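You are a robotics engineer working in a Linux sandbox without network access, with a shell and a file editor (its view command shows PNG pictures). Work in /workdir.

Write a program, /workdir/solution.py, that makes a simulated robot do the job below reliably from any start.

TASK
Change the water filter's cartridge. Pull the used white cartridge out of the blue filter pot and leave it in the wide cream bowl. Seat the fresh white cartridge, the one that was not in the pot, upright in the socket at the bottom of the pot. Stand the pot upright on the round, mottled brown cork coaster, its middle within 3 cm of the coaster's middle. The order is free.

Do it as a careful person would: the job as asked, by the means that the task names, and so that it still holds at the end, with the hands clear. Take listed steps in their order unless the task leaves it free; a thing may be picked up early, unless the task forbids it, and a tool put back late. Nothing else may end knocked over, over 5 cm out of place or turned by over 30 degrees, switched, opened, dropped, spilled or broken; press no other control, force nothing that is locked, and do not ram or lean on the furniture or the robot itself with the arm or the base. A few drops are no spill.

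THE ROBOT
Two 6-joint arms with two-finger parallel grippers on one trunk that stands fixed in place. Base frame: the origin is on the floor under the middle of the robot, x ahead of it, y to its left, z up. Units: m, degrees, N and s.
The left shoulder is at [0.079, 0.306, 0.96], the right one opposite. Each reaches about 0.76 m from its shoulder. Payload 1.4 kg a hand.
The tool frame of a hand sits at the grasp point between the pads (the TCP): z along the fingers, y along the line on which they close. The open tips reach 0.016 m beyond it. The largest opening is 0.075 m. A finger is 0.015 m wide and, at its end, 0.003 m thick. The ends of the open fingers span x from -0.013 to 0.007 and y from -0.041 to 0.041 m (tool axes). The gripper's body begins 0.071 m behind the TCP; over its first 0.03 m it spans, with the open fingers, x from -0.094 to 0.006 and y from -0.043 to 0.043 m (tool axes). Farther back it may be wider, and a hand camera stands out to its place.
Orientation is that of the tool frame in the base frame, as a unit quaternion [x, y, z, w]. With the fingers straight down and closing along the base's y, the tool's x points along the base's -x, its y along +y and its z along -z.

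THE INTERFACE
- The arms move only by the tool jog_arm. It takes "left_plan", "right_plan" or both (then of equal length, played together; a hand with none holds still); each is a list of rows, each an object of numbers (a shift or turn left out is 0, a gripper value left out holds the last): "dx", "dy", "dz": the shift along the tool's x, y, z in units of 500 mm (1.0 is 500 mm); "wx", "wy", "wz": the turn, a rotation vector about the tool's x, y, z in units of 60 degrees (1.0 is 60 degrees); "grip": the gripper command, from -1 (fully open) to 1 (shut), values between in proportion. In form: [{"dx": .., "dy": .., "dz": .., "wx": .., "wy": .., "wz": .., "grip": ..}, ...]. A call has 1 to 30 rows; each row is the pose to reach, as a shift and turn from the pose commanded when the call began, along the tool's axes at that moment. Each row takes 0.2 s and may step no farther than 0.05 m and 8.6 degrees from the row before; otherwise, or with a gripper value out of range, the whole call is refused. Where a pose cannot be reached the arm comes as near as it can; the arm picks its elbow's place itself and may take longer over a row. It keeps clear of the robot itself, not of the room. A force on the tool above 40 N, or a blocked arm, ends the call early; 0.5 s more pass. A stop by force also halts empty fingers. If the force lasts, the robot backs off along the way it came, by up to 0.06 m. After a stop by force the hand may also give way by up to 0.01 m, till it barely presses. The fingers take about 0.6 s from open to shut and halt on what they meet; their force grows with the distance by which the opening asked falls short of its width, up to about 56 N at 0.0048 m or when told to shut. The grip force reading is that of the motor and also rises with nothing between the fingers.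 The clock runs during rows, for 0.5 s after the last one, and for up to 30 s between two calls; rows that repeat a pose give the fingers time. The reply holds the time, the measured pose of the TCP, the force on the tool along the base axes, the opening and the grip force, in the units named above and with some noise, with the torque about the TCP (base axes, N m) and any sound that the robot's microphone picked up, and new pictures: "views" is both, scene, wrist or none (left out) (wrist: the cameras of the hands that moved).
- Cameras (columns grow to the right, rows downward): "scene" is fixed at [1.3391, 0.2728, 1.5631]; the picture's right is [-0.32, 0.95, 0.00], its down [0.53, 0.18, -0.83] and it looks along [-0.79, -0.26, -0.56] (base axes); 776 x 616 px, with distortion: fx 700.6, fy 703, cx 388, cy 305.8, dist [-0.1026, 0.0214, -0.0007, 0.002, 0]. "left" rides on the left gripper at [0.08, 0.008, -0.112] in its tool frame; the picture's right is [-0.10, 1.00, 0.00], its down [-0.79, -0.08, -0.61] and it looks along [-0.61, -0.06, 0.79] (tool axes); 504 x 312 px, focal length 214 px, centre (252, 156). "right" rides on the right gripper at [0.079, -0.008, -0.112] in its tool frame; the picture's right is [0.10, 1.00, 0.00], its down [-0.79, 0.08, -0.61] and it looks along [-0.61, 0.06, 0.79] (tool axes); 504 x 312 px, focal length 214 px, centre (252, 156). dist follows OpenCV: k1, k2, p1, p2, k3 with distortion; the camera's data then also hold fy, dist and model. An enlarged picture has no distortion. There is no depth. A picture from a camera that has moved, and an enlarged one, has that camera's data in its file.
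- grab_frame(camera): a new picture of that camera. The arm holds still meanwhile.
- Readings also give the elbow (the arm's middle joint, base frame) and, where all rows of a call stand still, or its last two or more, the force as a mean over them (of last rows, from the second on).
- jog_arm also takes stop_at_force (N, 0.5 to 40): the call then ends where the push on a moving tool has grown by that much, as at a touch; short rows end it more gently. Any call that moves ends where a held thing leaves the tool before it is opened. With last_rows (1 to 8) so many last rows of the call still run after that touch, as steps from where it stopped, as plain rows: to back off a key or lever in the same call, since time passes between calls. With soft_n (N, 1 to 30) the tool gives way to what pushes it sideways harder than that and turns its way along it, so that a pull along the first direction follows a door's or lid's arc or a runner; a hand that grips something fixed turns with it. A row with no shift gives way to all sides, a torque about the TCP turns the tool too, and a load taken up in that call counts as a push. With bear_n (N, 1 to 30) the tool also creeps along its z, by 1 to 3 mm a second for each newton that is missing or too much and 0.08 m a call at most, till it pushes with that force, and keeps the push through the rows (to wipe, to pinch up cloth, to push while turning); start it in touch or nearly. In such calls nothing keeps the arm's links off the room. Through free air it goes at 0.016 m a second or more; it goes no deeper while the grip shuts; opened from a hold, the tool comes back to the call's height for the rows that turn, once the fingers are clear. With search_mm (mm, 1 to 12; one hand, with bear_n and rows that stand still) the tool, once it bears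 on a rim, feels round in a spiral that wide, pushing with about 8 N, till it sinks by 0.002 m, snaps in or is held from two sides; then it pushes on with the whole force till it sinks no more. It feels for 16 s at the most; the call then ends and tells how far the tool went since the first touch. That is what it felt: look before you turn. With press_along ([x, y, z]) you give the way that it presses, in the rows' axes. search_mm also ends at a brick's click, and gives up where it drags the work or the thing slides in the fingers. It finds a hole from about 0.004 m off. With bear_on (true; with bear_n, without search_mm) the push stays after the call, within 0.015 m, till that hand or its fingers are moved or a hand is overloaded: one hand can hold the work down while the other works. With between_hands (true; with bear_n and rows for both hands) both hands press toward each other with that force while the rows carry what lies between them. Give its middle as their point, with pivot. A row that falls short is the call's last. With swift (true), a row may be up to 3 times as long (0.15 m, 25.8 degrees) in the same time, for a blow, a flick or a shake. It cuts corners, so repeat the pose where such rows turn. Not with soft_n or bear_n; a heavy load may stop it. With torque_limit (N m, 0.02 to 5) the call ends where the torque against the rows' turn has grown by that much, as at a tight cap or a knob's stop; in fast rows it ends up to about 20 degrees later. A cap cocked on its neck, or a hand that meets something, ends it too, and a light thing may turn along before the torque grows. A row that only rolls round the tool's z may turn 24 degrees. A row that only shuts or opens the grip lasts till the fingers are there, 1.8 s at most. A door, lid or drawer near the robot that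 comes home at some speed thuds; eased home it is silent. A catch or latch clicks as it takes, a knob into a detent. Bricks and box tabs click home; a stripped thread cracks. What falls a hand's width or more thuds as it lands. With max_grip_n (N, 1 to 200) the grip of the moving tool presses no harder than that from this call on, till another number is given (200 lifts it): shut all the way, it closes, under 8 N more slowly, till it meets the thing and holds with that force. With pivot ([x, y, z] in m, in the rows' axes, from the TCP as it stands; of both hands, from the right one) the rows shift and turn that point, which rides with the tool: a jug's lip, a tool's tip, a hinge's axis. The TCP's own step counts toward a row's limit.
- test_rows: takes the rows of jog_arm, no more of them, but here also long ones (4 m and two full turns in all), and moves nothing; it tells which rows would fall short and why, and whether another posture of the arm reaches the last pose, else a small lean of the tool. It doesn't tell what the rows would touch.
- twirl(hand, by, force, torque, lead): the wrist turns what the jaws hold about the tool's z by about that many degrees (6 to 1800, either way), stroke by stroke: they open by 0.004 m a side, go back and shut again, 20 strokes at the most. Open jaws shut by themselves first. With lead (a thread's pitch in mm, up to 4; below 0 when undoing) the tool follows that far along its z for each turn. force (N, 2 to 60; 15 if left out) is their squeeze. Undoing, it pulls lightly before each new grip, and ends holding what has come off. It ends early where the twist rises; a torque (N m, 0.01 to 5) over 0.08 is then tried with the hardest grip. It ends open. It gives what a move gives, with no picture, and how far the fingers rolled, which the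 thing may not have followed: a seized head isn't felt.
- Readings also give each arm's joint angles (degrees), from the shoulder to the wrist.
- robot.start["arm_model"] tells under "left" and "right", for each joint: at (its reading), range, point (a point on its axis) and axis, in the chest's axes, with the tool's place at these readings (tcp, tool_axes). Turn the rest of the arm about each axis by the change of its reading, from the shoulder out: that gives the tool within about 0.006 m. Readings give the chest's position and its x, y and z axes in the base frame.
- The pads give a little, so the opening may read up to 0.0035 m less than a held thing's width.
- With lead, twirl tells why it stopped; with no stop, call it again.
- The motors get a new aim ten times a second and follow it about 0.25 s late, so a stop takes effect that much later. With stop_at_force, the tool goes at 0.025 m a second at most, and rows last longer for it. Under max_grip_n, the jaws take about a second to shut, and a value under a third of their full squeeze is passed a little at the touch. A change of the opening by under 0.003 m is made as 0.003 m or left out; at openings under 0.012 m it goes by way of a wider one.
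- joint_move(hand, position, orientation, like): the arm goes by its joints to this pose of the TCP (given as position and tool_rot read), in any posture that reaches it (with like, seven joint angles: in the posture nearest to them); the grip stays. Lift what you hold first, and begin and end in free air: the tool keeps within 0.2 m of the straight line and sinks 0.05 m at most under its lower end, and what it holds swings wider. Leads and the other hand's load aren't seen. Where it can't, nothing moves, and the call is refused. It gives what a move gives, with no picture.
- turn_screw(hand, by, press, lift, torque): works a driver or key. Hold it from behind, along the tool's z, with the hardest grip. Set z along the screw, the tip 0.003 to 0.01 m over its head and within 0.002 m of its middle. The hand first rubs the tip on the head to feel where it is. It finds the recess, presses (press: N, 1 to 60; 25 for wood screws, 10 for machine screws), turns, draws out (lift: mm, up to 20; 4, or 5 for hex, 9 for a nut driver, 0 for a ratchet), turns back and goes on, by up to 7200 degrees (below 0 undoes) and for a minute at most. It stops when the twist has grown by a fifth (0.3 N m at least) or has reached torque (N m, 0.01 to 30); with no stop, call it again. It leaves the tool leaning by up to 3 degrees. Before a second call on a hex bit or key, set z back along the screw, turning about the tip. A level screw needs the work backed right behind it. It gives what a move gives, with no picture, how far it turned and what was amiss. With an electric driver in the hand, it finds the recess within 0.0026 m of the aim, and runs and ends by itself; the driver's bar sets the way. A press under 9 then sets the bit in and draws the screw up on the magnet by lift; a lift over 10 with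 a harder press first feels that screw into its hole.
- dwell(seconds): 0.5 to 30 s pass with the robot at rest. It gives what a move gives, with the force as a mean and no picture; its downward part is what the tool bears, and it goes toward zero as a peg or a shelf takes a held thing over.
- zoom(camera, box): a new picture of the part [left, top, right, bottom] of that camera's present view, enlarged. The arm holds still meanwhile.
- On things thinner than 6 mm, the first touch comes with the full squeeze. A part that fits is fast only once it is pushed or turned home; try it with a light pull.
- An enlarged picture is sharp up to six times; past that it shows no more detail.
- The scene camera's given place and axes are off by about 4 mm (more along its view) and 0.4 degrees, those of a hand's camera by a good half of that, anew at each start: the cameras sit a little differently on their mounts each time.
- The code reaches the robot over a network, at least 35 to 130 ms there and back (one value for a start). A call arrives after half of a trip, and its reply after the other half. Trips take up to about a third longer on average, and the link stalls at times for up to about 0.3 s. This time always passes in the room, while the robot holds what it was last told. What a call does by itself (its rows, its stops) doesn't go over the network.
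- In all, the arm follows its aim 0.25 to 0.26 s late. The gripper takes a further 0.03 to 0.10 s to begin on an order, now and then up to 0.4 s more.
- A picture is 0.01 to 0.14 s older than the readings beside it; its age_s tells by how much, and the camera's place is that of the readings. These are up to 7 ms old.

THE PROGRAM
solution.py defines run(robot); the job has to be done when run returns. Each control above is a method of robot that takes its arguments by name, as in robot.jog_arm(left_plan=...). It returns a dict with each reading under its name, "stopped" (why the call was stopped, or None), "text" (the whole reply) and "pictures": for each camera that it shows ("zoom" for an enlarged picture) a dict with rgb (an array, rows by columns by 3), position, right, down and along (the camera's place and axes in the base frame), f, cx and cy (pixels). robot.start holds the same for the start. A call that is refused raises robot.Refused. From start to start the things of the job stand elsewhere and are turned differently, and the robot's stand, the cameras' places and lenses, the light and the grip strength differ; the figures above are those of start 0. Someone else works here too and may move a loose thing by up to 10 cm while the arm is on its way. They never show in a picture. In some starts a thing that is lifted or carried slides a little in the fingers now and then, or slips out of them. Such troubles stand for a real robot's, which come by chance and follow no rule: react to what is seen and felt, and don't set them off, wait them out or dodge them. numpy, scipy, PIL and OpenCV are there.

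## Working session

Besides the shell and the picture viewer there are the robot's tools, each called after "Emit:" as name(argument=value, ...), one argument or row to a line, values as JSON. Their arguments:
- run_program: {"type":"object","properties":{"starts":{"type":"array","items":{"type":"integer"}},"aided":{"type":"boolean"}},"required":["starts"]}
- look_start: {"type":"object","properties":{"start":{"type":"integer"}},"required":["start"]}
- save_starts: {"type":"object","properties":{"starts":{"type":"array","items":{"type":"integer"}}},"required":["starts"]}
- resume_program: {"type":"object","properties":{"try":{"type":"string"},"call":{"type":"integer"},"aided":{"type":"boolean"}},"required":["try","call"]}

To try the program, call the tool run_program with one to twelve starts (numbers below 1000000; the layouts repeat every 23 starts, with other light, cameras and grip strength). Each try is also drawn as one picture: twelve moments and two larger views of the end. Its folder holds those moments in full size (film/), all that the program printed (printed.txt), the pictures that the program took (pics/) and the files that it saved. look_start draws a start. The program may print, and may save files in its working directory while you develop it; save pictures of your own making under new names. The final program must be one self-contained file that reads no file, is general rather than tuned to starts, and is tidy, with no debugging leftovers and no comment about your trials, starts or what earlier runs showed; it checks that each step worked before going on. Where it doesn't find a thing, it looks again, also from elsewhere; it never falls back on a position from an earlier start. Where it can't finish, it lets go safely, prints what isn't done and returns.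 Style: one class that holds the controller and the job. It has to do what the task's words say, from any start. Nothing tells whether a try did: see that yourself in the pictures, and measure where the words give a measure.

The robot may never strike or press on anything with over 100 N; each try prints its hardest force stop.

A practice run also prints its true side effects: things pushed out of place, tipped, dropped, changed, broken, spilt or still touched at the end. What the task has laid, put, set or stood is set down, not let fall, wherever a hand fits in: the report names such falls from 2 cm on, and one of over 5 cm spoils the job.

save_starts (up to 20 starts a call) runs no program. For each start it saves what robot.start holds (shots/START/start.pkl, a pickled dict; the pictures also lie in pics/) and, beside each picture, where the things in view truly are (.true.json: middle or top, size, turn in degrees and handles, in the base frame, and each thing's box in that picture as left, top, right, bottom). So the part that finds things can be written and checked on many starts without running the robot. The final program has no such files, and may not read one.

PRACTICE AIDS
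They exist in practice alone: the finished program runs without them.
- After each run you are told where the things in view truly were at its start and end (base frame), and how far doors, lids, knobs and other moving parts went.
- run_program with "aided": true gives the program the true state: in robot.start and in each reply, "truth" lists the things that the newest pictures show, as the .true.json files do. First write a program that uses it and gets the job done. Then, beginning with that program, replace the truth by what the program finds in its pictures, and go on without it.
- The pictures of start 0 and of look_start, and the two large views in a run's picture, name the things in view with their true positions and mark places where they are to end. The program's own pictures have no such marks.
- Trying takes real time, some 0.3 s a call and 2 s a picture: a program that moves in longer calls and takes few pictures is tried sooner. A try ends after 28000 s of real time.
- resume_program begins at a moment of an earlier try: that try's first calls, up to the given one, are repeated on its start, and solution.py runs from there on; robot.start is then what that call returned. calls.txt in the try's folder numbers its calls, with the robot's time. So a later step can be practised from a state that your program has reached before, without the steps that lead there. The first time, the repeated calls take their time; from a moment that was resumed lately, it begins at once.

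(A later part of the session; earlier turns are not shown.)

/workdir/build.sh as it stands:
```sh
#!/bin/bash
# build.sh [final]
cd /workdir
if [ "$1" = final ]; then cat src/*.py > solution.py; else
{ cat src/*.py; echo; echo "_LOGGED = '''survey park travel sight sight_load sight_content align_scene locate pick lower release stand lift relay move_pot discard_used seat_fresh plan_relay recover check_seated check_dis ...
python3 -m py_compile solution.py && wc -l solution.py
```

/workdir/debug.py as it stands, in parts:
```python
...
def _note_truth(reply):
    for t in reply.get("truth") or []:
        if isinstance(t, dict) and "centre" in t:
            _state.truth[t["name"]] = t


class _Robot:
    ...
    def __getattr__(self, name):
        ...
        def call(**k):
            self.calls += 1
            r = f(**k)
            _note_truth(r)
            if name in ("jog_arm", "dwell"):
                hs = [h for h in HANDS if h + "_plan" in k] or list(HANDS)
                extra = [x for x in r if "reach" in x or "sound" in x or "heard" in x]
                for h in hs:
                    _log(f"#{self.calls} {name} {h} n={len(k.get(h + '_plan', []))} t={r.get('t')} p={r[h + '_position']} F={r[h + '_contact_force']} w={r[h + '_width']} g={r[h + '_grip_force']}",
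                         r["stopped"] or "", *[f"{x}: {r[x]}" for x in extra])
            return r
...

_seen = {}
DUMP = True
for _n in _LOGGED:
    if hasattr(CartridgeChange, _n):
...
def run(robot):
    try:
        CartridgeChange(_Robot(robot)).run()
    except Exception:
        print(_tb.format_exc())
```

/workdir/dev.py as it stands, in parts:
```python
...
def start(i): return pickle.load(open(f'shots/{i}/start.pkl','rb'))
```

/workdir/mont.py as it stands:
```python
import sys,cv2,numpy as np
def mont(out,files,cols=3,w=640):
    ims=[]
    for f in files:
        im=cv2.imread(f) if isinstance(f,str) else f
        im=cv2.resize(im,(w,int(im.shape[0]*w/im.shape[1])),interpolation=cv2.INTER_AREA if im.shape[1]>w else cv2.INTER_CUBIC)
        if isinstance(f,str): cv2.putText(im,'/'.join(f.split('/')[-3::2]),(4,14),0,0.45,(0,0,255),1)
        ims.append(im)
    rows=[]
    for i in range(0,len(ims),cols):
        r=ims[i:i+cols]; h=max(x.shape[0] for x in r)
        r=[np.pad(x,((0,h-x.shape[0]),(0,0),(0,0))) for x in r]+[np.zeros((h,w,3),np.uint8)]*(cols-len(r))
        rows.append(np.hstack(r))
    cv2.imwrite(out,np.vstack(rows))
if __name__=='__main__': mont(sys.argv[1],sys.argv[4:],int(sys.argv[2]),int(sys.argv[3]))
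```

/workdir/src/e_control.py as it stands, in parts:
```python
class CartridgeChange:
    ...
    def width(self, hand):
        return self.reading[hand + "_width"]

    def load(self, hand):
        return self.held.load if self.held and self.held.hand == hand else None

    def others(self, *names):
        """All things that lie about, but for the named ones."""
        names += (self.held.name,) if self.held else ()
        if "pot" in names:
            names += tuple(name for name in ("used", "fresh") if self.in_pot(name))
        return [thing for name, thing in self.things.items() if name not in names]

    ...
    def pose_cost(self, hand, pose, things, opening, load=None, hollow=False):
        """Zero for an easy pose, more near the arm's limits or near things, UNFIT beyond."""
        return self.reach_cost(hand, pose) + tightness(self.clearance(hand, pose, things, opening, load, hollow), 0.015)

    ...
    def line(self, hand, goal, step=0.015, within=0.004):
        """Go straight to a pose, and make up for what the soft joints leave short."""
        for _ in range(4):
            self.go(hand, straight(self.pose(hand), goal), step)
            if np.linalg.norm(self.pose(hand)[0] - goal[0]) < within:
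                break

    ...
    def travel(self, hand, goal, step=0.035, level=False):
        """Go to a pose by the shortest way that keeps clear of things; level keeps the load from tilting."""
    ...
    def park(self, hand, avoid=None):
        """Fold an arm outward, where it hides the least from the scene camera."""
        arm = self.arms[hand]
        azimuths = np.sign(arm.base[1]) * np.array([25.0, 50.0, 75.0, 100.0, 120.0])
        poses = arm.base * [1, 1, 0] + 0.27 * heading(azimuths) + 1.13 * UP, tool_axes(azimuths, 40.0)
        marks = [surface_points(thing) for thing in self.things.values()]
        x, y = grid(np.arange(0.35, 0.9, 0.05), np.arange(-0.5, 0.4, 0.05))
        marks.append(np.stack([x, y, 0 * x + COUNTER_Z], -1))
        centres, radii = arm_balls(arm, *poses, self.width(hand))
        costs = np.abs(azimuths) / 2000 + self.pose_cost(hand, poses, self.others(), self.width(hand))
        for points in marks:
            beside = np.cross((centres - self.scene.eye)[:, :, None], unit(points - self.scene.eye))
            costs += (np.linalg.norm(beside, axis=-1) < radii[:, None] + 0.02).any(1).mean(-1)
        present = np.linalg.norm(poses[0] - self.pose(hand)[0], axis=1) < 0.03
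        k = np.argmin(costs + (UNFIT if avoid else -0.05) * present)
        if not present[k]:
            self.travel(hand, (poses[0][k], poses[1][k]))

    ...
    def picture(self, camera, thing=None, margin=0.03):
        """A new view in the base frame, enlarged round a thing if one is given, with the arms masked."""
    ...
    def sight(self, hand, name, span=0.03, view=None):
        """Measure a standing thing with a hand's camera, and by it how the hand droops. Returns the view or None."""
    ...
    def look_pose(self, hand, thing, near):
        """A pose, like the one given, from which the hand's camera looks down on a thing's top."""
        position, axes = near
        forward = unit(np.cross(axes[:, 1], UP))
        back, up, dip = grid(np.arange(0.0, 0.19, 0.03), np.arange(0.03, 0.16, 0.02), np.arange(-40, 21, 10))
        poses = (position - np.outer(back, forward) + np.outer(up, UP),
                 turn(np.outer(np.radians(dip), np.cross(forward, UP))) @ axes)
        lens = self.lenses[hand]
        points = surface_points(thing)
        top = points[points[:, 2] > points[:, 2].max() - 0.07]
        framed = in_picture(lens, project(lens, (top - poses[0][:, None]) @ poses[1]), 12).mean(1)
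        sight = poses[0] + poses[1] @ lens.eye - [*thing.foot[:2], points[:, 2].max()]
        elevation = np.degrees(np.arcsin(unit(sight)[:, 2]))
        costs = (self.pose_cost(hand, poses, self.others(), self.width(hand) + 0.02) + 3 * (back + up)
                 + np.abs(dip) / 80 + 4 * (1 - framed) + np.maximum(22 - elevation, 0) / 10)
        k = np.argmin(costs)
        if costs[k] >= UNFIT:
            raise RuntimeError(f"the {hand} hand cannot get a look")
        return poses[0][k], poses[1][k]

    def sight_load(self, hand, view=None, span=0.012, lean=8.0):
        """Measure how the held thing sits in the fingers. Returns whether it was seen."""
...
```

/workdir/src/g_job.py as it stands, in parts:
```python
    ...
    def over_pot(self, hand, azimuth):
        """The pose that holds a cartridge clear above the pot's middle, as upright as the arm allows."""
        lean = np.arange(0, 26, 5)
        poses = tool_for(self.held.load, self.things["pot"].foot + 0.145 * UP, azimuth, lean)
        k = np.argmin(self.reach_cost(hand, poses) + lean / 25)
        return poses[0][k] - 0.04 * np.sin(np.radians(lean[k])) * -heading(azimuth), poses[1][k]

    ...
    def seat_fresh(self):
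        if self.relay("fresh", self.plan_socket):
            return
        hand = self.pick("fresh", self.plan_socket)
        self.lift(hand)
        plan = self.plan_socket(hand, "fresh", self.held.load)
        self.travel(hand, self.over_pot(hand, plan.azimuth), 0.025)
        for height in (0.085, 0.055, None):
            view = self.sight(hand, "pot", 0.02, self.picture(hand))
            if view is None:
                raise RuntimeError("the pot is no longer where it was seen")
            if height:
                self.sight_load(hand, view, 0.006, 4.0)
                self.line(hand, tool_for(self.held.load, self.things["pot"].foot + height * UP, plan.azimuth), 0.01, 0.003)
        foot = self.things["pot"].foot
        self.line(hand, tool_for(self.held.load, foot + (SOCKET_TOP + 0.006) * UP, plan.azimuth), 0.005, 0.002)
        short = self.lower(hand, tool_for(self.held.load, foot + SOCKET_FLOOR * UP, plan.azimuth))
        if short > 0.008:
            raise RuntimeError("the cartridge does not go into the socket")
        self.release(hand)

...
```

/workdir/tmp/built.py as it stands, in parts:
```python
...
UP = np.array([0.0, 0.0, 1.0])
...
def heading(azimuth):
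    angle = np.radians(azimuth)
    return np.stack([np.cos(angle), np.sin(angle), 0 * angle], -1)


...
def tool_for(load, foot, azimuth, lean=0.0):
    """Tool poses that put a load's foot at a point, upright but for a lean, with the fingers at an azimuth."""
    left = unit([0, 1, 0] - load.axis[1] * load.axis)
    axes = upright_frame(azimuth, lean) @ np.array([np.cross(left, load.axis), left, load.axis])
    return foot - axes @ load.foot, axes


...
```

Emit:
run_program(
  starts=[1],
  aided=true,
)

```text
start 1: the program ran to its end; ended at 119 s after 86 calls; force stops 0; side effects: cartridge is still touched; picture: runs/010_start1/film.png
truly, at the start (base frame, m): filter cartridge middle [0.439, 0.0, 0.978], turned -90.0 degrees; stoneware fruit bowl middle [0.766, 0.255, 0.948], turned -91.0 degrees; filter cartridge middle [0.608, -0.036, 0.958], turned -106.0 degrees; cartridge seat in the filter pot top [0.439, 0.0, 0.933], turned -90.0 degrees; water filter pot middle [0.439, 0.0, 0.976], turned -90.0 degrees; cork coaster middle [0.366, 0.188, 0.917], turned 178.0 degrees
truly, at the end (base frame, m): filter cartridge middle [0.714, 0.259, 0.964], turned -56.0 degrees; stoneware fruit bowl middle [0.766, 0.255, 0.948], turned -91.0 degrees; filter cartridge middle [0.361, 0.194, 1.115], turned -94.0 degrees; water filter pot middle [0.366, 0.194, 0.982], turned -84.0 degrees
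truly, parts that move: island top drawer slides from 0 (shut) to 440 (open) mm: 0 at the start, 0 to 0 on the way, 0 at the end
 0.914 ] [0. 0. 1.]> cpu=0.1
    > travel left ([ 0.59   -0.0167  1.0161] z=[ 0.7031 -0.4203 -0.5736]) 0.0200
      #76 jog_arm left n=10 t=104.8 p=[0.5882, -0.0182, 1.0129] F=[-5.2, 3.6, -1.9] w=0.0416 g=0.1 
    > sight left fresh 0.0150
      fit[32] used d=[-2.2705  2.1957  1.3752] lean=0.2 sup=0.94 n=161
    < sight view drop=-2.6 twist=[ 2.933  -2.5252  0.    ] thing=<[ 0.6124 -0.0295  0.914 ] [0. 0. 1.]> cpu=0.1
    #78 jog_arm left n=3 t=106.1 p=[0.6031, -0.0264, 1.005] F=[-6.1, 3.0, -2.8] w=0.0416 g=0.0 
    #79 jog_arm left n=2 t=107.0 p=[0.6016, -0.0232, 1.0028] F=[3.4, -3.2, 1.4] w=0.0416 g=0.1 
    #80 jog_arm left n=6 t=108.8 p=[0.6117, -0.0294, 0.9946] F=[-6.9, 3.9, -2.5] w=0.0416 g=0.0 
    #81 jog_arm left n=3 t=110.1 p=[0.6119, -0.0293, 0.9946] F=[-6.5, 3.3, -1.1] w=0.0164 g=54.0 
  < pick left load=<[0.0677 0.     0.0482] [-0.8188  0.     -0.574 ]> knob=[0.5872 0.     1.1796] world=<[ 0.6126 -0.0295  0.914 ] [-0.0014 -0.0014  1.    ]> cpu=0.4
  > lift left
    #82 jog_arm left n=7 t=112.1 p=[0.5964, -0.0203, 0.9965] F=[7.2, -3.7, 1.5] w=0.0164 g=54.1 
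    #83 jog_arm left n=6 t=113.9 p=[0.5923, -0.0171, 1.0117] F=[2.9, -1.0, -1.1] w=0.0164 g=54.5 
    > sight_load left
      fit[33] used d=[0.3496 0.6068 0.1637] lean=0.5 sup=0.88 n=138
    < sight_load True load=<[0.0676 0.0007 0.0481] [-0.82   -0.0079 -0.5723]> knob=[0.3685 0.0549 1.2154] world=<[ 0.592  -0.0158  0.9313] [ 0.0119 -0.02    0.9997]> cpu=0.1
       truth filter cartridge [0.588, -0.023, 0.974] [0.93, 1.019] {'tilt': 1}
  > travel left ([0.3669 0.1965 1.148 ] z=[ 0.7756 -0.2663 -0.5723]) 0.0250
    #85 jog_arm left n=20 t=118.6 p=[0.3644, 0.1967, 1.1487] F=[1.9, -1.0, 0.9] w=0.0164 g=53.8 
  > sight left pot 0.0200 view
    fit[34] pot d=[ 1.0904  0.8141 -2.4658] lean=0.7 sup=0.71 n=38
  < sight None drop=-2.6 twist=[ 2.933  -2.5252  0.    ] thing=<[0.3677 0.1963 0.92  ] [0. 0. 1.]> cpu=0.1
     truth filter cartridge [0.361, 0.194, 1.115] [1.071, 1.159] {'tilt': 1}
! seat_fresh: RuntimeError('the pot is no longer where it was seen')
Traceback (most recent call last):
  File "solution.py", line 1377, in run
    CartridgeChange(_Robot(robot)).run()
    ~~~~~~~~~~~~~~~~~~~~~~~~~~~~~~~~~~^^
  File "solution.py", line 1250, in run
    step()
    ~~~~^^
  File "solution.py", line 1341, in g
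    r = f(self, *a, **k)
  File "solution.py", line 1211, in seat_fresh
    raise RuntimeError("the pot is no longer where it was seen")
RuntimeError: the pot is no longer where it was seen
```

```bash
cd /workdir && cut -c1-230 runs/010_start1/printed.txt
```

```text
> survey
  > locate pot view
    fit[1] pot d=[0.1992 1.2243 2.4362] lean=0.7 sup=0.77 n=220
  < locate True  cpu=0.7
  > locate bowl view
    fit[2] bowl d=[1.4446 0.8915 1.1292] lean=0.8 sup=0.98 n=95
  < locate True  cpu=0.6
  > locate coaster view
    fit[3] coaster d=[-2.0574 -0.9416  0.2315] lean=0.3 sup=0.97 n=96
  < locate True  cpu=0.6
  > locate fresh view
    fit[4] used d=[-1.7315 -2.1067 -0.2337] lean=0.4 sup=0.87 n=191
  < locate True  cpu=1.0
   known pot <[0.4382 0.0072 0.914 ] [0. 0. 1.]>
   known used <[0.4382 0.0072 0.934 ] [0. 0. 1.]>
   known bowl <[0.7674 0.2669 0.914 ] [0. 0. 1.]>
   known coaster <[0.3639 0.1971 0.914 ] [0. 0. 1.]>
   known fresh <[ 0.6083 -0.0281  0.914 ] [0. 0. 1.]>
   truth filter cartridge [0.608, -0.036, 0.958] [0.914, 1.002] {'tilt': 0}
   truth stoneware fruit bowl [0.766, 0.255, 0.948] [0.914, 0.981] {'tilt': 0}
   truth water filter pot [0.439, 0.0, 0.976] [0.914, 1.038] {'tilt': 0}
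   truth cork coaster [0.366, 0.188, 0.917] [0.914, 0.92] {'tilt': 0}
#6 jog_arm right n=7 t=5.2 p=[0.3954, -0.2974, 0.9882] F=[-1.0, -0.2, -2.1] w=0.075 g=0.0 
> park left
  > travel left ([0.3048 0.4141 1.13  ] z=[ 0.5826  0.2717 -0.766 ])
    #7 jog_arm left n=11 t=8.0 p=[0.304, 0.4141, 1.1376] F=[-0.4, 1.6, 1.2] w=0.075 g=0.0 
> park right
  > travel right ([ 0.2337 -0.5068  1.13  ] z=[ 0.4132 -0.4924 -0.766 ])
    #8 jog_arm right n=14 t=11.4 p=[0.2316, -0.5053, 1.137] F=[1.1, -0.1, 0.8] w=0.075 g=0.0 
> survey
  > locate pot view
    fit[5] pot d=[0.3679 0.1946 0.3807] lean=0.2 sup=0.88 n=220
  < locate True  cpu=0.1
  > locate bowl view
    fit[6] bowl d=[-3.0712 -0.0342  0.0672] lean=0.5 sup=0.74 n=95
  < locate True  cpu=0.0
  > locate coaster view
    fit[7] coaster d=[-0.1775  0.322   0.0712] lean=0.1 sup=0.96 n=96
  < locate True  cpu=0.0
  > locate fresh view
    fit[8] used d=[ 0.6639 -0.1904 -0.0202] lean=0.1 sup=0.83 n=191
  < locate True  cpu=0.1
   known pot <[0.4382 0.0072 0.914 ] [0. 0. 1.]>
   known used <[0.4382 0.0072 0.934 ] [0. 0. 1.]>
   known bowl <[0.7674 0.2669 0.914 ] [0. 0. 1.]>
   known coaster <[0.3639 0.1971 0.914 ] [0. 0. 1.]>
   known fresh <[ 0.6083 -0.0281  0.914 ] [0. 0. 1.]>
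   truth filter cartridge [0.608, -0.036, 0.958] [0.914, 1.002] {'tilt': 0}
   truth stoneware fruit bowl [0.766, 0.255, 0.948] [0.914, 0.981] {'tilt': 0}
   truth water filter pot [0.439, 0.0, 0.976] [0.914, 1.038] {'tilt': 0}
   truth cork coaster [0.366, 0.188, 0.917] [0.914, 0.92] {'tilt': 0}
> move_pot
  > relay pot purpose
  < relay False  cpu=0.0
  > pick pot purpose
    #10 jog_arm left n=3 t=14.1 p=[0.3038, 0.4138, 1.1381] F=[2.3, 0.6, 2.0] w=0.036 g=0.1 
    > travel left ([0.4719 0.0639 1.075 ] z=[ 0.4929 -0.2933 -0.8192])
      #11 jog_arm left n=15 t=17.7 p=[0.4731, 0.0664, 1.0839] F=[-4.3, 4.7, -3.5] w=0.036 g=0.0 
    > sight left pot 0.0400
      fit[9] pot d=[-15.5701  -1.1446  -5.6699] lean=5.9 sup=0.60 n=166
    < sight view drop=-1.7 twist=[ 2.6425 -2.3097  0.    ] thing=<[0.4402 0.0051 0.914 ] [0. 0. 1.]> cpu=0.1
       truth island top drawer [0.783, 0.036, 0.783] None {'axis': [0.0, -1.0, 0.0]}
    > align_scene pot
      fit[10] pot d=[-1.9813  2.1134  2.3064] lean=0.7 sup=0.76 n=220
    > travel left ([0.4375 0.0836 1.0674] z=[ 0.6074 -0.3621 -0.7071]) 0.0200
      #14 jog_arm left n=6 t=19.9 p=[0.4384, 0.0808, 1.0594] F=[6.3, -2.8, 3.4] w=0.036 g=0.1 
      #15 jog_arm left n=2 t=20.9 p=[0.437, 0.083, 1.0667] F=[3.1, -2.5, 2.6] w=0.036 g=0.1 
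    > sight left pot 0.0150
      fit[11] pot d=[ 3.173   0.3011 -0.7942] lean=0.2 sup=0.78 n=175
    < sight view drop=-2.7 twist=[ 2.862  -2.2511  0.    ] thing=<[0.4435 0.006  0.914 ] [0. 0. 1.]> cpu=0.1
    #17 jog_arm left n=8 t=23.2 p=[0.4654, 0.0711, 1.0394] F=[-1.4, 0.0, -0.4] w=0.036 g=0.0 
    #18 jog_arm left n=2 t=24.1 p=[0.4673, 0.0693, 1.0328] F=[-1.6, 1.0, 0.0] w=0.036 g=0.1 
    #19 jog_arm left n=6 t=25.9 p=[0.4767, 0.0633, 1.0201] F=[-4.4, 2.1, -1.7] w=0.036 g=0.1 
    #20 jog_arm left n=3 t=27.2 p=[0.4766, 0.0618, 1.0211] F=[-3.6, 1.2, 0.9] w=0.0077 g=53.8 
  < pick left load=<[ 0.0759 -0.0661  0.0781] [-0.7019 -0.0009 -0.7123]> knob=[ 18.3068 -66.1515  19.7216] world=<[0.443  0.0041 0.9154] [-0.0013  0.0075  1.    ]> cpu=0.5
  > lift left
    #21 jog_arm left n=6 t=29.0 p=[0.4715, 0.0661, 1.0261] F=[-5.6, 2.5, -6.5] w=0.0074 g=53.9 
    #22 jog_arm left n=6 t=30.8 p=[0.4764, 0.0641, 1.0341] F=[1.5, -1.1, -2.4] w=0.0074 g=54.2 
    #23 jog_arm left n=3 t=31.9 p=[0.4771, 0.0633, 1.0382] F=[4.5, -3.2, -1.5] w=0.0074 g=53.5 
    > sight_load left
      fit[12] pot d=[ 2.9322  3.1769 -3.7729] lean=1.1 sup=0.60 n=133
    < sight_load True load=<[ 0.0779 -0.0619  0.0815] [-0.6945 -0.018  -0.7192]> knob=[ 20.9112 -63.3267  22.4799] world=<[0.4456 0.0104 0.9281] [-0.0096 -0.0187  0.9998]> cpu=0.1
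       truth water filter pot [0.441, 0.007, 0.988] [0.922, 1.055] {'tilt': 3}
  > locate coaster view
    fit[13] coaster d=[-0.1188  0.4283  0.0801] lean=0.1 sup=0.93 n=95
  < locate True  cpu=0.1
  > stand left [0.3659 0.1949 0.92  ]
    > travel left ([0.3861 0.2555 1.0476] z=[ 0.6527 -0.2379 -0.7192]) 0.0180 True
      #26 jog_arm left n=20 t=36.8 p=[0.3855, 0.2545, 1.0355] F=[3.0, 0.4, -0.7] w=0.0064 g=54.3 
      #27 jog_arm left n=2 t=37.7 p=[0.3843, 0.2542, 1.0426] F=[-0.6, 0.9, -7.2] w=0.0064 g=53.6 
    > sight_load left
      fit[14] pot d=[ 2.3212  1.8261 -1.8638] lean=2.9 sup=0.68 n=119
    < sight_load True load=<[ 0.078  -0.0593  0.0838] [-0.6605 -0.0399 -0.7498]> knob=[ 23.8222 -62.5758  22.3639] world=<[0.3663 0.1942 0.9326] [-0.0527  0.0068  0.9986]> cpu=0.1
       truth water filter pot [0.362, 0.196, 0.993] [0.927, 1.06] {'tilt': 4}
    > lower left ([0.3896 0.2543 1.032 ] z=[ 0.6154 -0.243  -0.7498])
      #29 jog_arm left n=3 t=39.0 p=[0.3897, 0.2546, 1.046] F=[-2.6, 0.5, -6.3] w=0.0064 g=54.2 
      #30 jog_arm left n=2 t=40.0 p=[0.3899, 0.2539, 1.0424] F=[-2.6, 0.1, -6.6] w=0.0064 g=54.0 
      #31 jog_arm left n=3 t=41.1 p=[0.3906, 0.2546, 1.0406] F=[0.9, -1.5, -0.4] w=0.0064 g=54.5 
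      #32 jog_arm left n=3 t=42.3 p=[0.3893, 0.2543, 1.0351] F=[2.5, -0.3, -1.6] w=0.0064 g=54.0 
      #33 jog_arm left n=3 t=43.5 p=[0.3899, 0.2538, 1.0309] F=[2.2, -0.6, -1.6] w=0.0062 g=53.4 
      #34 jog_arm left n=3 t=44.6 p=[0.3897, 0.2536, 1.0307] F=[4.1, 0.1, 1.9] w=0.0062 g=53.8 
      #35 jog_arm left n=3 t=45.8 p=[0.3901, 0.2536, 1.0304] F=[2.2, 0.1, 2.4] w=0.0062 g=54.2 
    < lower 0.0011  cpu=0.0
    > release left
      #36 jog_arm left n=3 t=47.1 p=[0.3982, 0.2521, 1.035] F=[2.9, 0.2, 1.3] w=0.0363 g=0.1 
      #37 jog_arm left n=9 t=49.5 p=[0.3609, 0.2654, 1.0758] F=[0.5, -0.3, -1.2] w=0.0363 g=0.1 
> park left
  > travel left ([0.3048 0.4141 1.13  ] z=[ 0.5826  0.2717 -0.766 ])
    #38 jog_arm left n=10 t=52.1 p=[0.3057, 0.4139, 1.1296] F=[-1.5, -2.0, -5.5] w=0.0363 g=0.1 
> park right
> survey
  > locate pot view
    fit[15] pot d=[-1.3114  7.8995  0.2226] lean=0.4 sup=0.93 n=222
  < locate True  cpu=0.1
  > locate bowl view
    fit[16] bowl d=[-1.6492  1.0956  0.1781] lean=0.6 sup=0.71 n=95
  < locate True  cpu=0.1
  > locate coaster view
    fit[17] coaster d=[0. 0. 0.] lean=0.0 sup=0.00 n=0
    fit[18] coaster d=[3.2797 5.4923 0.0217] lean=0.1 sup=0.34 n=96
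  < locate False  cpu=0.6
  > locate fresh view
    fit[19] used d=[ 0.2544 -0.1039  0.0348] lean=0.0 sup=0.96 n=191
  < locate True  cpu=0.1
   known pot <[0.3678 0.1933 0.92  ] [0. 0. 1.]>
   known used <[0.3678 0.1933 0.94  ] [0. 0. 1.]>
   known bowl <[0.7694 0.2648 0.914 ] [0. 0. 1.]>
   known coaster <[0.3659 0.1949 0.914 ] [0. 0. 1.]>
   known fresh <[ 0.6102 -0.0302  0.914 ] [0. 0. 1.]>
   truth filter cartridge [0.608, -0.036, 0.958] [0.914, 1.002] {'tilt': 0}
   truth stoneware fruit bowl [0.766, 0.255, 0.948] [0.914, 0.981] {'tilt': 0}
   truth water filter pot [0.366, 0.194, 0.982] [0.92, 1.044] {'tilt': 0}
   truth cork coaster [0.366, 0.188, 0.917] [0.914, 0.92] {'tilt': 0}
   truth island top drawer [0.783, 0.036, 0.783] None {'axis': [0.0, -1.0, 0.0]}
> discard_used
  > pick used plan_bowl
    #41 jog_arm left n=3 t=54.6 p=[0.3054, 0.4145, 1.1297] F=[-1.8, -0.7, -2.5] w=0.0423 g=0.1 
    > travel left ([0.3678 0.1933 1.072 ] z=[ 0.6073 -0.2106 -0.766 ])
      #42 jog_arm left n=10 t=57.2 p=[0.3649, 0.196, 1.07] F=[-0.9, 0.6, 0.2] w=0.0423 g=0.0 
    > sight left pot 0.0400
      fit[20] pot d=[ 0.0608  2.3215 -0.2806] lean=0.2 sup=0.88 n=155
    < sight view drop=-3.0 twist=[ 2.8836 -2.014   0.    ] thing=<[0.3672 0.1959 0.92  ] [0. 0. 1.]> cpu=0.1
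    > sight_content view used
      fit[21] used d=[-1.2607  0.4989 -0.9308] lean=1.7 sup=0.96 n=99
    < sight_content True  cpu=0.1
    > travel left ([0.3447 0.2034 1.0458] z=[ 0.6696 -0.2273 -0.7071]) 0.0200
      #44 jog_arm left n=3 t=58.9 p=[0.3486, 0.2014, 1.042] F=[3.7, -1.1, 4.0] w=0.0423 g=0.1 
    > sight left pot 0.0150
      fit[22] pot d=[-0.2464 -0.0687 -0.3335] lean=0.4 sup=0.65 n=156
    < sight view drop=-3.3 twist=[ 3.192  -2.2451  0.    ] thing=<[0.3677 0.1963 0.92  ] [0. 0. 1.]> cpu=0.1
    #46 jog_arm left n=3 t=60.1 p=[0.3558, 0.1997, 1.0327] F=[-0.9, 0.4, 1.9] w=0.0423 g=0.0 
    #47 jog_arm left n=2 t=61.1 p=[0.3577, 0.1995, 1.0262] F=[-0.4, 0.0, 0.4] w=0.0423 g=0.1 
    #48 jog_arm left n=6 t=62.9 p=[0.3697, 0.1954, 1.0209] F=[-0.3, -1.1, 2.8] w=0.0423 g=0.0 
    #49 jog_arm left n=2 t=63.8 p=[0.3686, 0.1957, 1.016] F=[0.8, -0.7, 2.2] w=0.0423 g=0.1 
    #50 jog_arm left n=3 t=65.2 p=[0.3687, 0.1957, 1.0144] F=[-0.3, -1.0, -0.1] w=0.0166 g=53.9 
  < pick left load=<[0.0581 0.     0.0553] [-0.7236 -0.     -0.6902]> knob=[-1.2304  0.     -1.2571] world=<[0.3668 0.1964 0.9375] [ 0.0229 -0.008   0.9997]> cpu=1.0
  > lift left
    #51 jog_arm left n=9 t=67.6 p=[0.366, 0.1965, 1.0482] F=[-2.4, -0.7, -3.1] w=0.0166 g=54.1 
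    #52 jog_arm left n=6 t=69.3 p=[0.3675, 0.196, 1.0836] F=[-3.3, 0.4, -4.2] w=0.0166 g=54.0 
    #53 jog_arm left n=7 t=71.3 p=[0.3664, 0.1971, 1.1415] F=[-2.4, 0.4, -3.9] w=0.0166 g=54.3 
    > sight_load left
      fit[23] used d=[-1.129   1.5595  2.2209] lean=0.6 sup=0.92 n=159
    < sight_load True load=<[0.0576 0.0011 0.0527] [-0.7191 -0.0087 -0.6948]> knob=[-1.3894  0.4081 -4.3039] world=<[0.3653 0.1987 1.0668] [-0.0103 -0.0059  0.9999]> cpu=0.1
  > locate bowl view
    fit[24] bowl d=[-0.938   1.6511  0.2307] lean=0.8 sup=0.76 n=95
  < locate True  cpu=0.1
  > travel left ([0.6954 0.268  1.0376] z=[ 0.8465 -0.0481 -0.5301]) 0.0250
    #56 jog_arm left n=21 t=76.6 p=[0.6959, 0.266, 1.043] F=[-0.9, -0.5, 0.3] w=0.0166 g=54.3 
    #57 jog_arm left n=2 t=77.5 p=[0.6956, 0.2674, 1.0213] F=[-0.9, 0.0, -0.6] w=0.0166 g=54.0 
    #58 jog_arm left n=2 t=78.5 p=[0.6975, 0.2684, 1.031] F=[-2.9, -0.8, -2.8] w=0.0166 g=53.4 
  > lower left ([0.6954 0.268  1.0076] z=[ 0.8465 -0.0481 -0.5301]) 0.0150
    #59 jog_arm left n=3 t=79.7 p=[0.6946, 0.2689, 1.0142] F=[4.1, -0.7, 0.3] w=0.0166 g=53.8 
    #60 jog_arm left n=3 t=80.9 p=[0.6957, 0.2678, 1.0116] F=[7.4, 0.3, 2.3] w=0.0166 g=54.0 
    #61 jog_arm left n=3 t=82.1 p=[0.6953, 0.2684, 1.0065] F=[8.2, 0.0, 1.5] w=0.0166 g=53.9 
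    #62 jog_arm left n=3 t=83.2 p=[0.6951, 0.2679, 1.0026] F=[1.2, -1.0, -0.7] w=0.0166 g=54.2 
    #63 jog_arm left n=3 t=84.4 p=[0.696, 0.268, 1.0011] F=[7.0, 0.1, 1.4] w=0.0166 g=53.8 
    #64 jog_arm left n=3 t=85.5 p=[0.6963, 0.2684, 0.9977] F=[11.9, -0.8, 2.3] w=0.0166 g=54.0 
    #65 jog_arm left n=3 t=86.7 p=[0.696, 0.2681, 0.9973] F=[4.5, -0.7, 0.9] w=0.0166 g=53.5 
  < lower -0.0070  cpu=0.0
  > release left
    #66 jog_arm left n=3 t=88.5 p=[0.6963, 0.2683, 0.9971] F=[-1.7, 0.2, -1.1] w=0.0356 g=0.0 
    #67 jog_arm left n=7 t=90.5 p=[0.6598, 0.27, 1.0234] F=[7.0, 0.2, 1.9] w=0.0356 g=0.1 
> park left
  > travel left ([0.3048 0.4141 1.13  ] z=[ 0.5826  0.2717 -0.766 ])
    #68 jog_arm left n=15 t=94.1 p=[0.3041, 0.4151, 1.1249] F=[1.1, -0.6, -2.1] w=0.0356 g=0.0 
> park right
> survey
  > locate pot view
    fit[25] pot d=[-1.3012  4.937   0.213 ] lean=0.4 sup=0.92 n=222
  < locate True  cpu=0.1
  > locate bowl view
    fit[26] bowl d=[-1.6756  1.1158  0.1923] lean=0.7 sup=0.69 n=95
    fit[27] bowl d=[3.5827 2.9187 1.0502] lean=0.8 sup=0.98 n=95
  < locate True  cpu=0.6
  > locate coaster view
    fit[28] coaster d=[0. 0. 0.] lean=0.0 sup=0.00 n=0
    fit[29] coaster d=[3.0551 5.4523 0.014 ] lean=0.0 sup=0.40 n=96
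  < locate False  cpu=0.5
  > locate fresh view
    fit[30] used d=[ 0.2693 -0.0755  0.0399] lean=0.1 sup=0.96 n=191
  < locate True  cpu=0.1
   known pot <[0.3677 0.1963 0.92  ] [0. 0. 1.]>
   known used <[0.711  0.2679 0.924 ] [-0.2182  0.0093  0.9759]>
   known bowl <[0.7696 0.2649 0.914 ] [0. 0. 1.]>
   known coaster <[0.3659 0.1949 0.914 ] [0. 0. 1.]>
   known fresh <[ 0.6102 -0.0302  0.914 ] [0. 0. 1.]>
   truth filter cartridge [0.608, -0.036, 0.958] [0.914, 1.002] {'tilt': 0}
   truth stoneware fruit bowl [0.766, 0.255, 0.948] [0.914, 0.981] {'tilt': 0}
   truth water filter pot [0.366, 0.194, 0.982] [0.92, 1.044] {'tilt': 0}
   truth cork coaster [0.366, 0.188, 0.917] [0.914, 0.92] {'tilt': 0}
   truth island top drawer [0.783, 0.036, 0.783] None {'axis': [0.0, -1.0, 0.0]}
> seat_fresh
  > relay fresh plan_socket
  < relay False  cpu=0.1
  > pick fresh plan_socket
    #72 jog_arm left n=3 t=97.1 p=[0.304, 0.4152, 1.1251] F=[1.2, -0.7, -1.2] w=0.0416 g=0.1 
    > travel left ([0.5074 0.0315 1.106 ] z=[ 0.7023 -0.4216 -0.5736])
      #73 jog_arm left n=16 t=101.0 p=[0.5029, 0.0336, 1.1091] F=[-4.9, 2.5, -3.3] w=0.0416 g=0.1 
      #74 jog_arm left n=2 t=102.0 p=[0.5066, 0.0314, 1.1033] F=[-4.9, 2.4, -3.0] w=0.0416 g=0.2 
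    > sight left fresh 0.0400
      fit[31] used d=[ 4.0692 -0.5529 -1.0517] lean=0.2 sup=0.93 n=140
    < sight view drop=-4.0 twist=[ 3.0643 -2.4064  0.    ] thing=<[ 0.6146 -0.0314  0.914 ] [0. 0. 1.]> cpu=0.1
    > travel left ([ 0.59   -0.0167  1.0161] z=[ 0.7031 -0.4203 -0.5736]) 0.0200
      #76 jog_arm left n=10 t=104.8 p=[0.5882, -0.0182, 1.0129] F=[-5.2, 3.6, -1.9] w=0.0416 g=0.1 
    > sight left fresh 0.0150
      fit[32] used d=[-2.2705  2.1957  1.3752] lean=0.2 sup=0.94 n=161
    < sight view drop=-2.6 twist=[ 2.933  -2.5252  0.    ] thing=<[ 0.6124 -0.0295  0.914 ] [0. 0. 1.]> cpu=0.1
    #78 jog_arm left n=3 t=106.1 p=[0.6031, -0.0264, 1.005] F=[-6.1, 3.0, -2.8] w=0.0416 g=0.0 
    #79 jog_arm left n=2 t=107.0 p=[0.6016, -0.0232, 1.0028] F=[3.4, -3.2, 1.4] w=0.0416 g=0.1 
    #80 jog_arm left n=6 t=108.8 p=[0.6117, -0.0294, 0.9946] F=[-6.9, 3.9, -2.5] w=0.0416 g=0.0 
    #81 jog_arm left n=3 t=110.1 p=[0.6119, -0.0293, 0.9946] F=[-6.5, 3.3, -1.1] w=0.0164 g=54.0 
  < pick left load=<[0.0677 0.     0.0482] [-0.8188  0.     -0.574 ]> knob=[0.5872 0.     1.1796] world=<[ 0.6126 -0.0295  0.914 ] [-0.0014 -0.0014  1.    ]> cpu=0.4
  > lift left
    #82 jog_arm left n=7 t=112.1 p=[0.5964, -0.0203, 0.9965] F=[7.2, -3.7, 1.5] w=0.0164 g=54.1 
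    #83 jog_arm left n=6 t=113.9 p=[0.5923, -0.0171, 1.0117] F=[2.9, -1.0, -1.1] w=0.0164 g=54.5 
    > sight_load left
      fit[33] used d=[0.3496 0.6068 0.1637] lean=0.5 sup=0.88 n=138
    < sight_load True load=<[0.0676 0.0007 0.0481] [-0.82   -0.0079 -0.5723]> knob=[0.3685 0.0549 1.2154] world=<[ 0.592  -0.0158  0.9313] [ 0.0119 -0.02    0.9997]> cpu=0.1
       truth filter cartridge [0.588, -0.023, 0.974] [0.93, 1.019] {'tilt': 1}
  > travel left ([0.3669 0.1965 1.148 ] z=[ 0.7756 -0.2663 -0.5723]) 0.0250
    #85 jog_arm left n=20 t=118.6 p=[0.3644, 0.1967, 1.1487] F=[1.9, -1.0, 0.9] w=0.0164 g=53.8 
  > sight left pot 0.0200 view
    fit[34] pot d=[ 1.0904  0.8141 -2.4658] lean=0.7 sup=0.71 n=38
  < sight None drop=-2.6 twist=[ 2.933  -2.5252  0.    ] thing=<[0.3677 0.1963 0.92  ] [0. 0. 1.]> cpu=0.1
     truth filter cartridge [0.361, 0.194, 1.115] [1.071, 1.159] {'tilt': 1}
! seat_fresh: RuntimeError('the pot is no longer where it was seen')
Traceback (most recent call last):
  File "solution.py", line 1377, in run
    CartridgeChange(_Robot(robot)).run()
    ~~~~~~~~~~~~~~~~~~~~~~~~~~~~~~~~~~^^
  File "solution.py", line 1250, in run
    step()
    ~~~~^^
  File "solution.py", line 1341, in g
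    r = f(self, *a, **k)
  File "solution.py", line 1211, in seat_fresh
    raise RuntimeError("the pot is no longer where it was seen")
RuntimeError: the pot is no longer where it was seen
```

View /workdir/runs/010_start1/film.png

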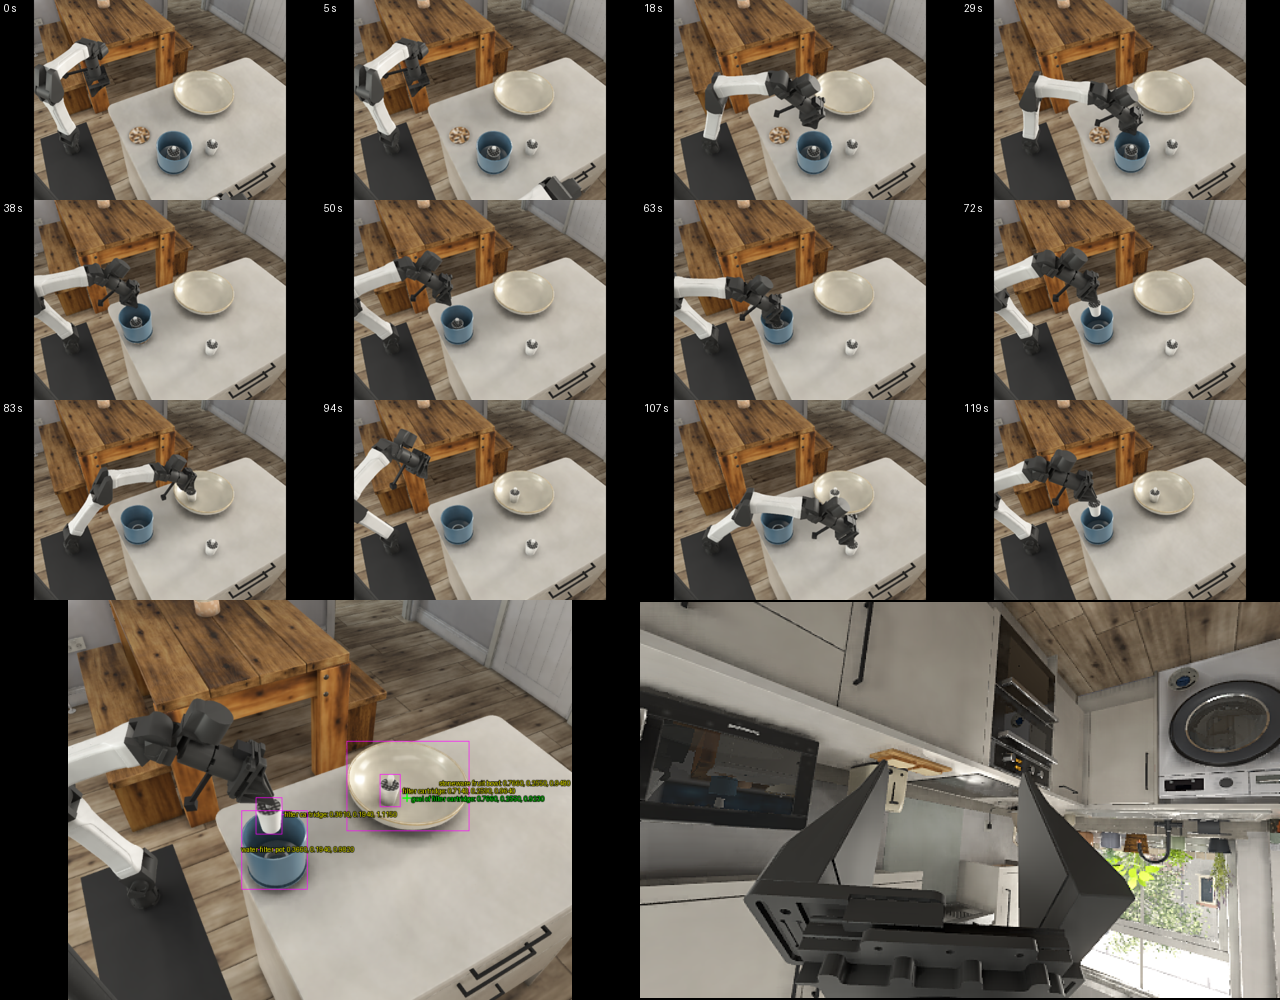

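```bash
cd /workdir && R=runs/010_start1; ls $R | head -5; python3 mont.py tmp/m.png 3 500 $R/fit_009.jpg $R/fit_011.jpg $R/fit_012.jpg $R/fit_014.jpg $R/fit_020.jpg $R/fit_022.jpg $R/fit_023.jpg $R/fit_033.jpg $R/fit_034.jpg
```

```text
calls.txt
film
film.png
fit_001.jpg
fit_001.pkl
```

View /workdir/tmp/m.png

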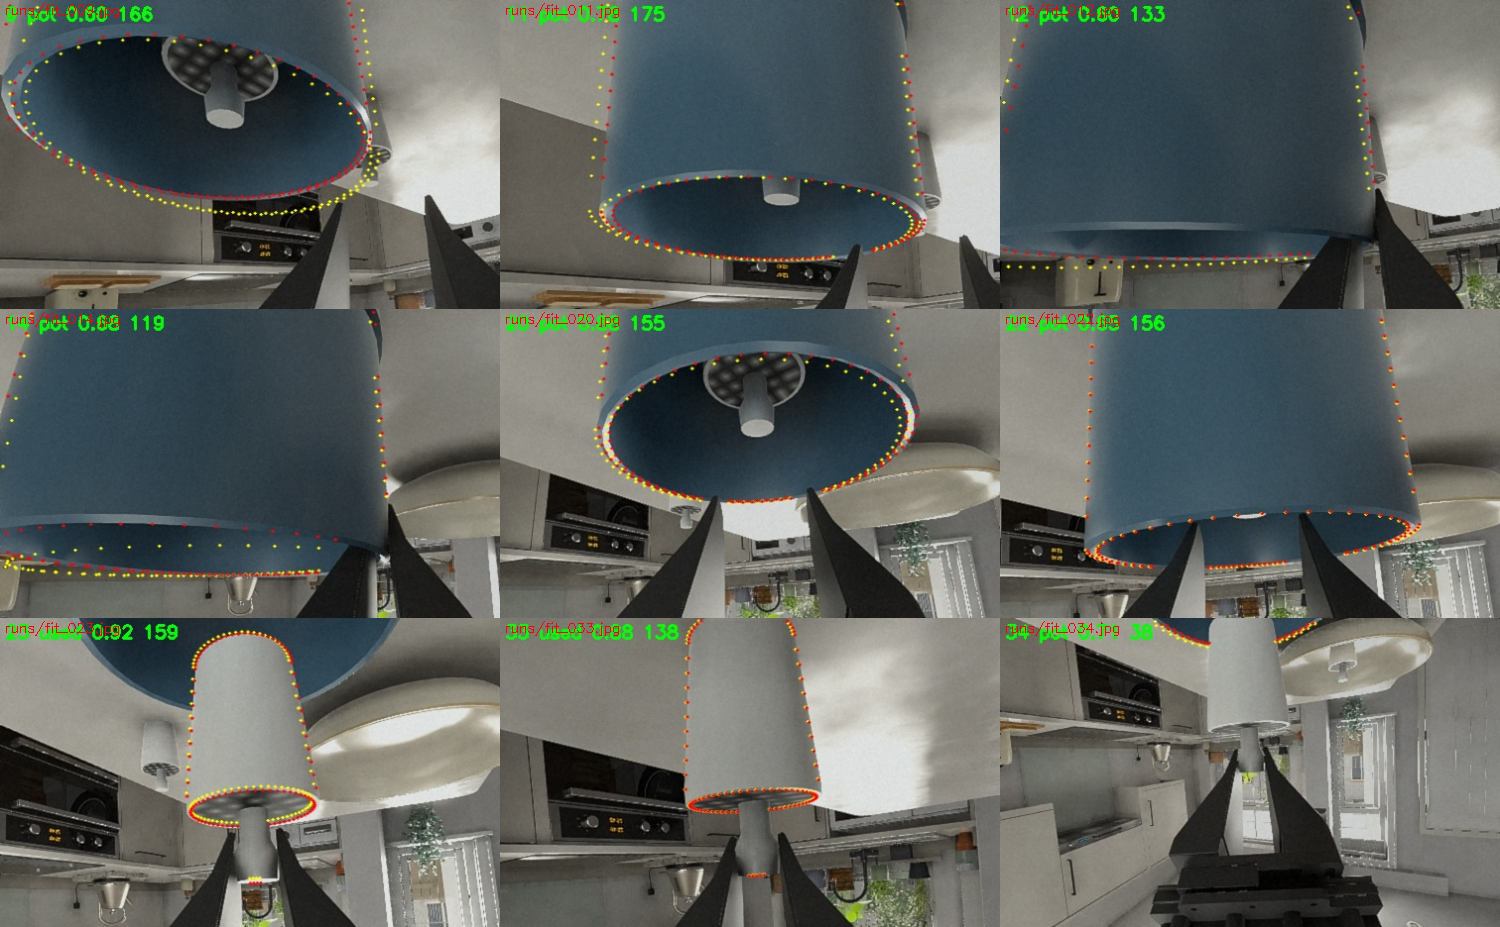

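```bash
cd /workdir && sed -n 1,12p runs/010_start1/calls.txt | cut -c1-400; ls runs/010_start1/pics | head -5; ls runs
```

```text
1 0.1 s grab_frame
2 0.8 s zoom
3 1.4 s zoom
4 2.1 s zoom
5 3.0 s zoom
6 5.2 s jog_arm
7 8.0 s jog_arm
8 11.4 s jog_arm
9 11.4 s grab_frame
10 14.1 s jog_arm
11 17.7 s jog_arm
12 17.8 s zoom
000_left.json
000_left.png
000_right.json
000_right.png
000_scene.json
003_start3
004_start15
004_start4
005_start19
006_start19
006_start7
007_start0
007_start13
007_start16
007_start17
007_start2
007_start23
007_start5
007_start9
010_start1
```

```bash
cd /workdir && python3 - <<'E'
s=open('debug.py').read()
s=s.replace('''            _note_truth(r)
            if name in''','''            _note_truth(r)
            _calls.append((name, k, {a: b for a, b in r.items() if a not in ("pictures", "text")}))
            if name in''')
s=s.replace("_seen = {}\n","_seen = {}\n_calls = []\n")
s=s.replace('''        print(_tb.format_exc())
''','''        print(_tb.format_exc())
    _pickle.dump(({a: b for a, b in robot.start.items() if a != "text"}, _calls), open("calls.pkl", "wb"))
    print("-" * 1500)
''')
open('debug.py','w').write(s)

s=open('src/e_control.py').read()
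s=s.replace('''        costs = (self.pose_cost(hand, poses, self.others(), self.width(hand) + 0.02) + 3 * (back + up)
                 + np.abs(dip) / 80''','''        costs = (self.pose_cost(hand, poses, self.others(), self.width(hand) + 0.02, self.load(hand))
                 + 3 * (back + up) + np.abs(dip) / 80''')
open('src/e_control.py','w').write(s)

s=open('src/g_job.py').read()
s=s.replace('''        self.travel(hand, self.over_pot(hand, plan.azimuth), 0.025)
        for height in (0.085, 0.055, None):
            view = self.sight(hand, "pot", 0.02, self.picture(hand))
            if view is None:
                raise RuntimeError("the pot is no longer where it was seen")
            if height:
                self.sight_load(hand, view, 0.006, 4.0)
                self.line(hand, tool_for(self.held.load, self.things["pot"].foot + height * UP, plan.azimuth), 0.01, 0.003)
''','''        near = tool_for(self.held.load, self.things["pot"].foot + 0.09 * UP, plan.azimuth)
        self.travel(hand, self.look_pose(hand, self.things["pot"], near), 0.025)
        if self.sight(hand, "pot", 0.04) is None:
            raise RuntimeError("the pot is no longer where it was seen")
        self.sight_load(hand)
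        self.travel(hand, self.over_pot(hand, plan.azimuth), 0.02)
        for height in (0.085, 0.055):
            self.line(hand, tool_for(self.held.load, self.things["pot"].foot + height * UP, plan.azimuth), 0.01, 0.003)
            view = self.sight(hand, "pot", 0.015, self.picture(hand))
            if view is None:
                raise RuntimeError("the pot is no longer where it was seen")
            self.sight_load(hand, view, 0.006, 4.0)
''')
s=s.replace("poses[0][k] - 0.04 * np.sin(np.radians(lean[k])) * -heading(azimuth)","poses[0][k]")
open('src/g_job.py','w').write(s)
E
./build.sh
```

```text
1387 solution.py
```

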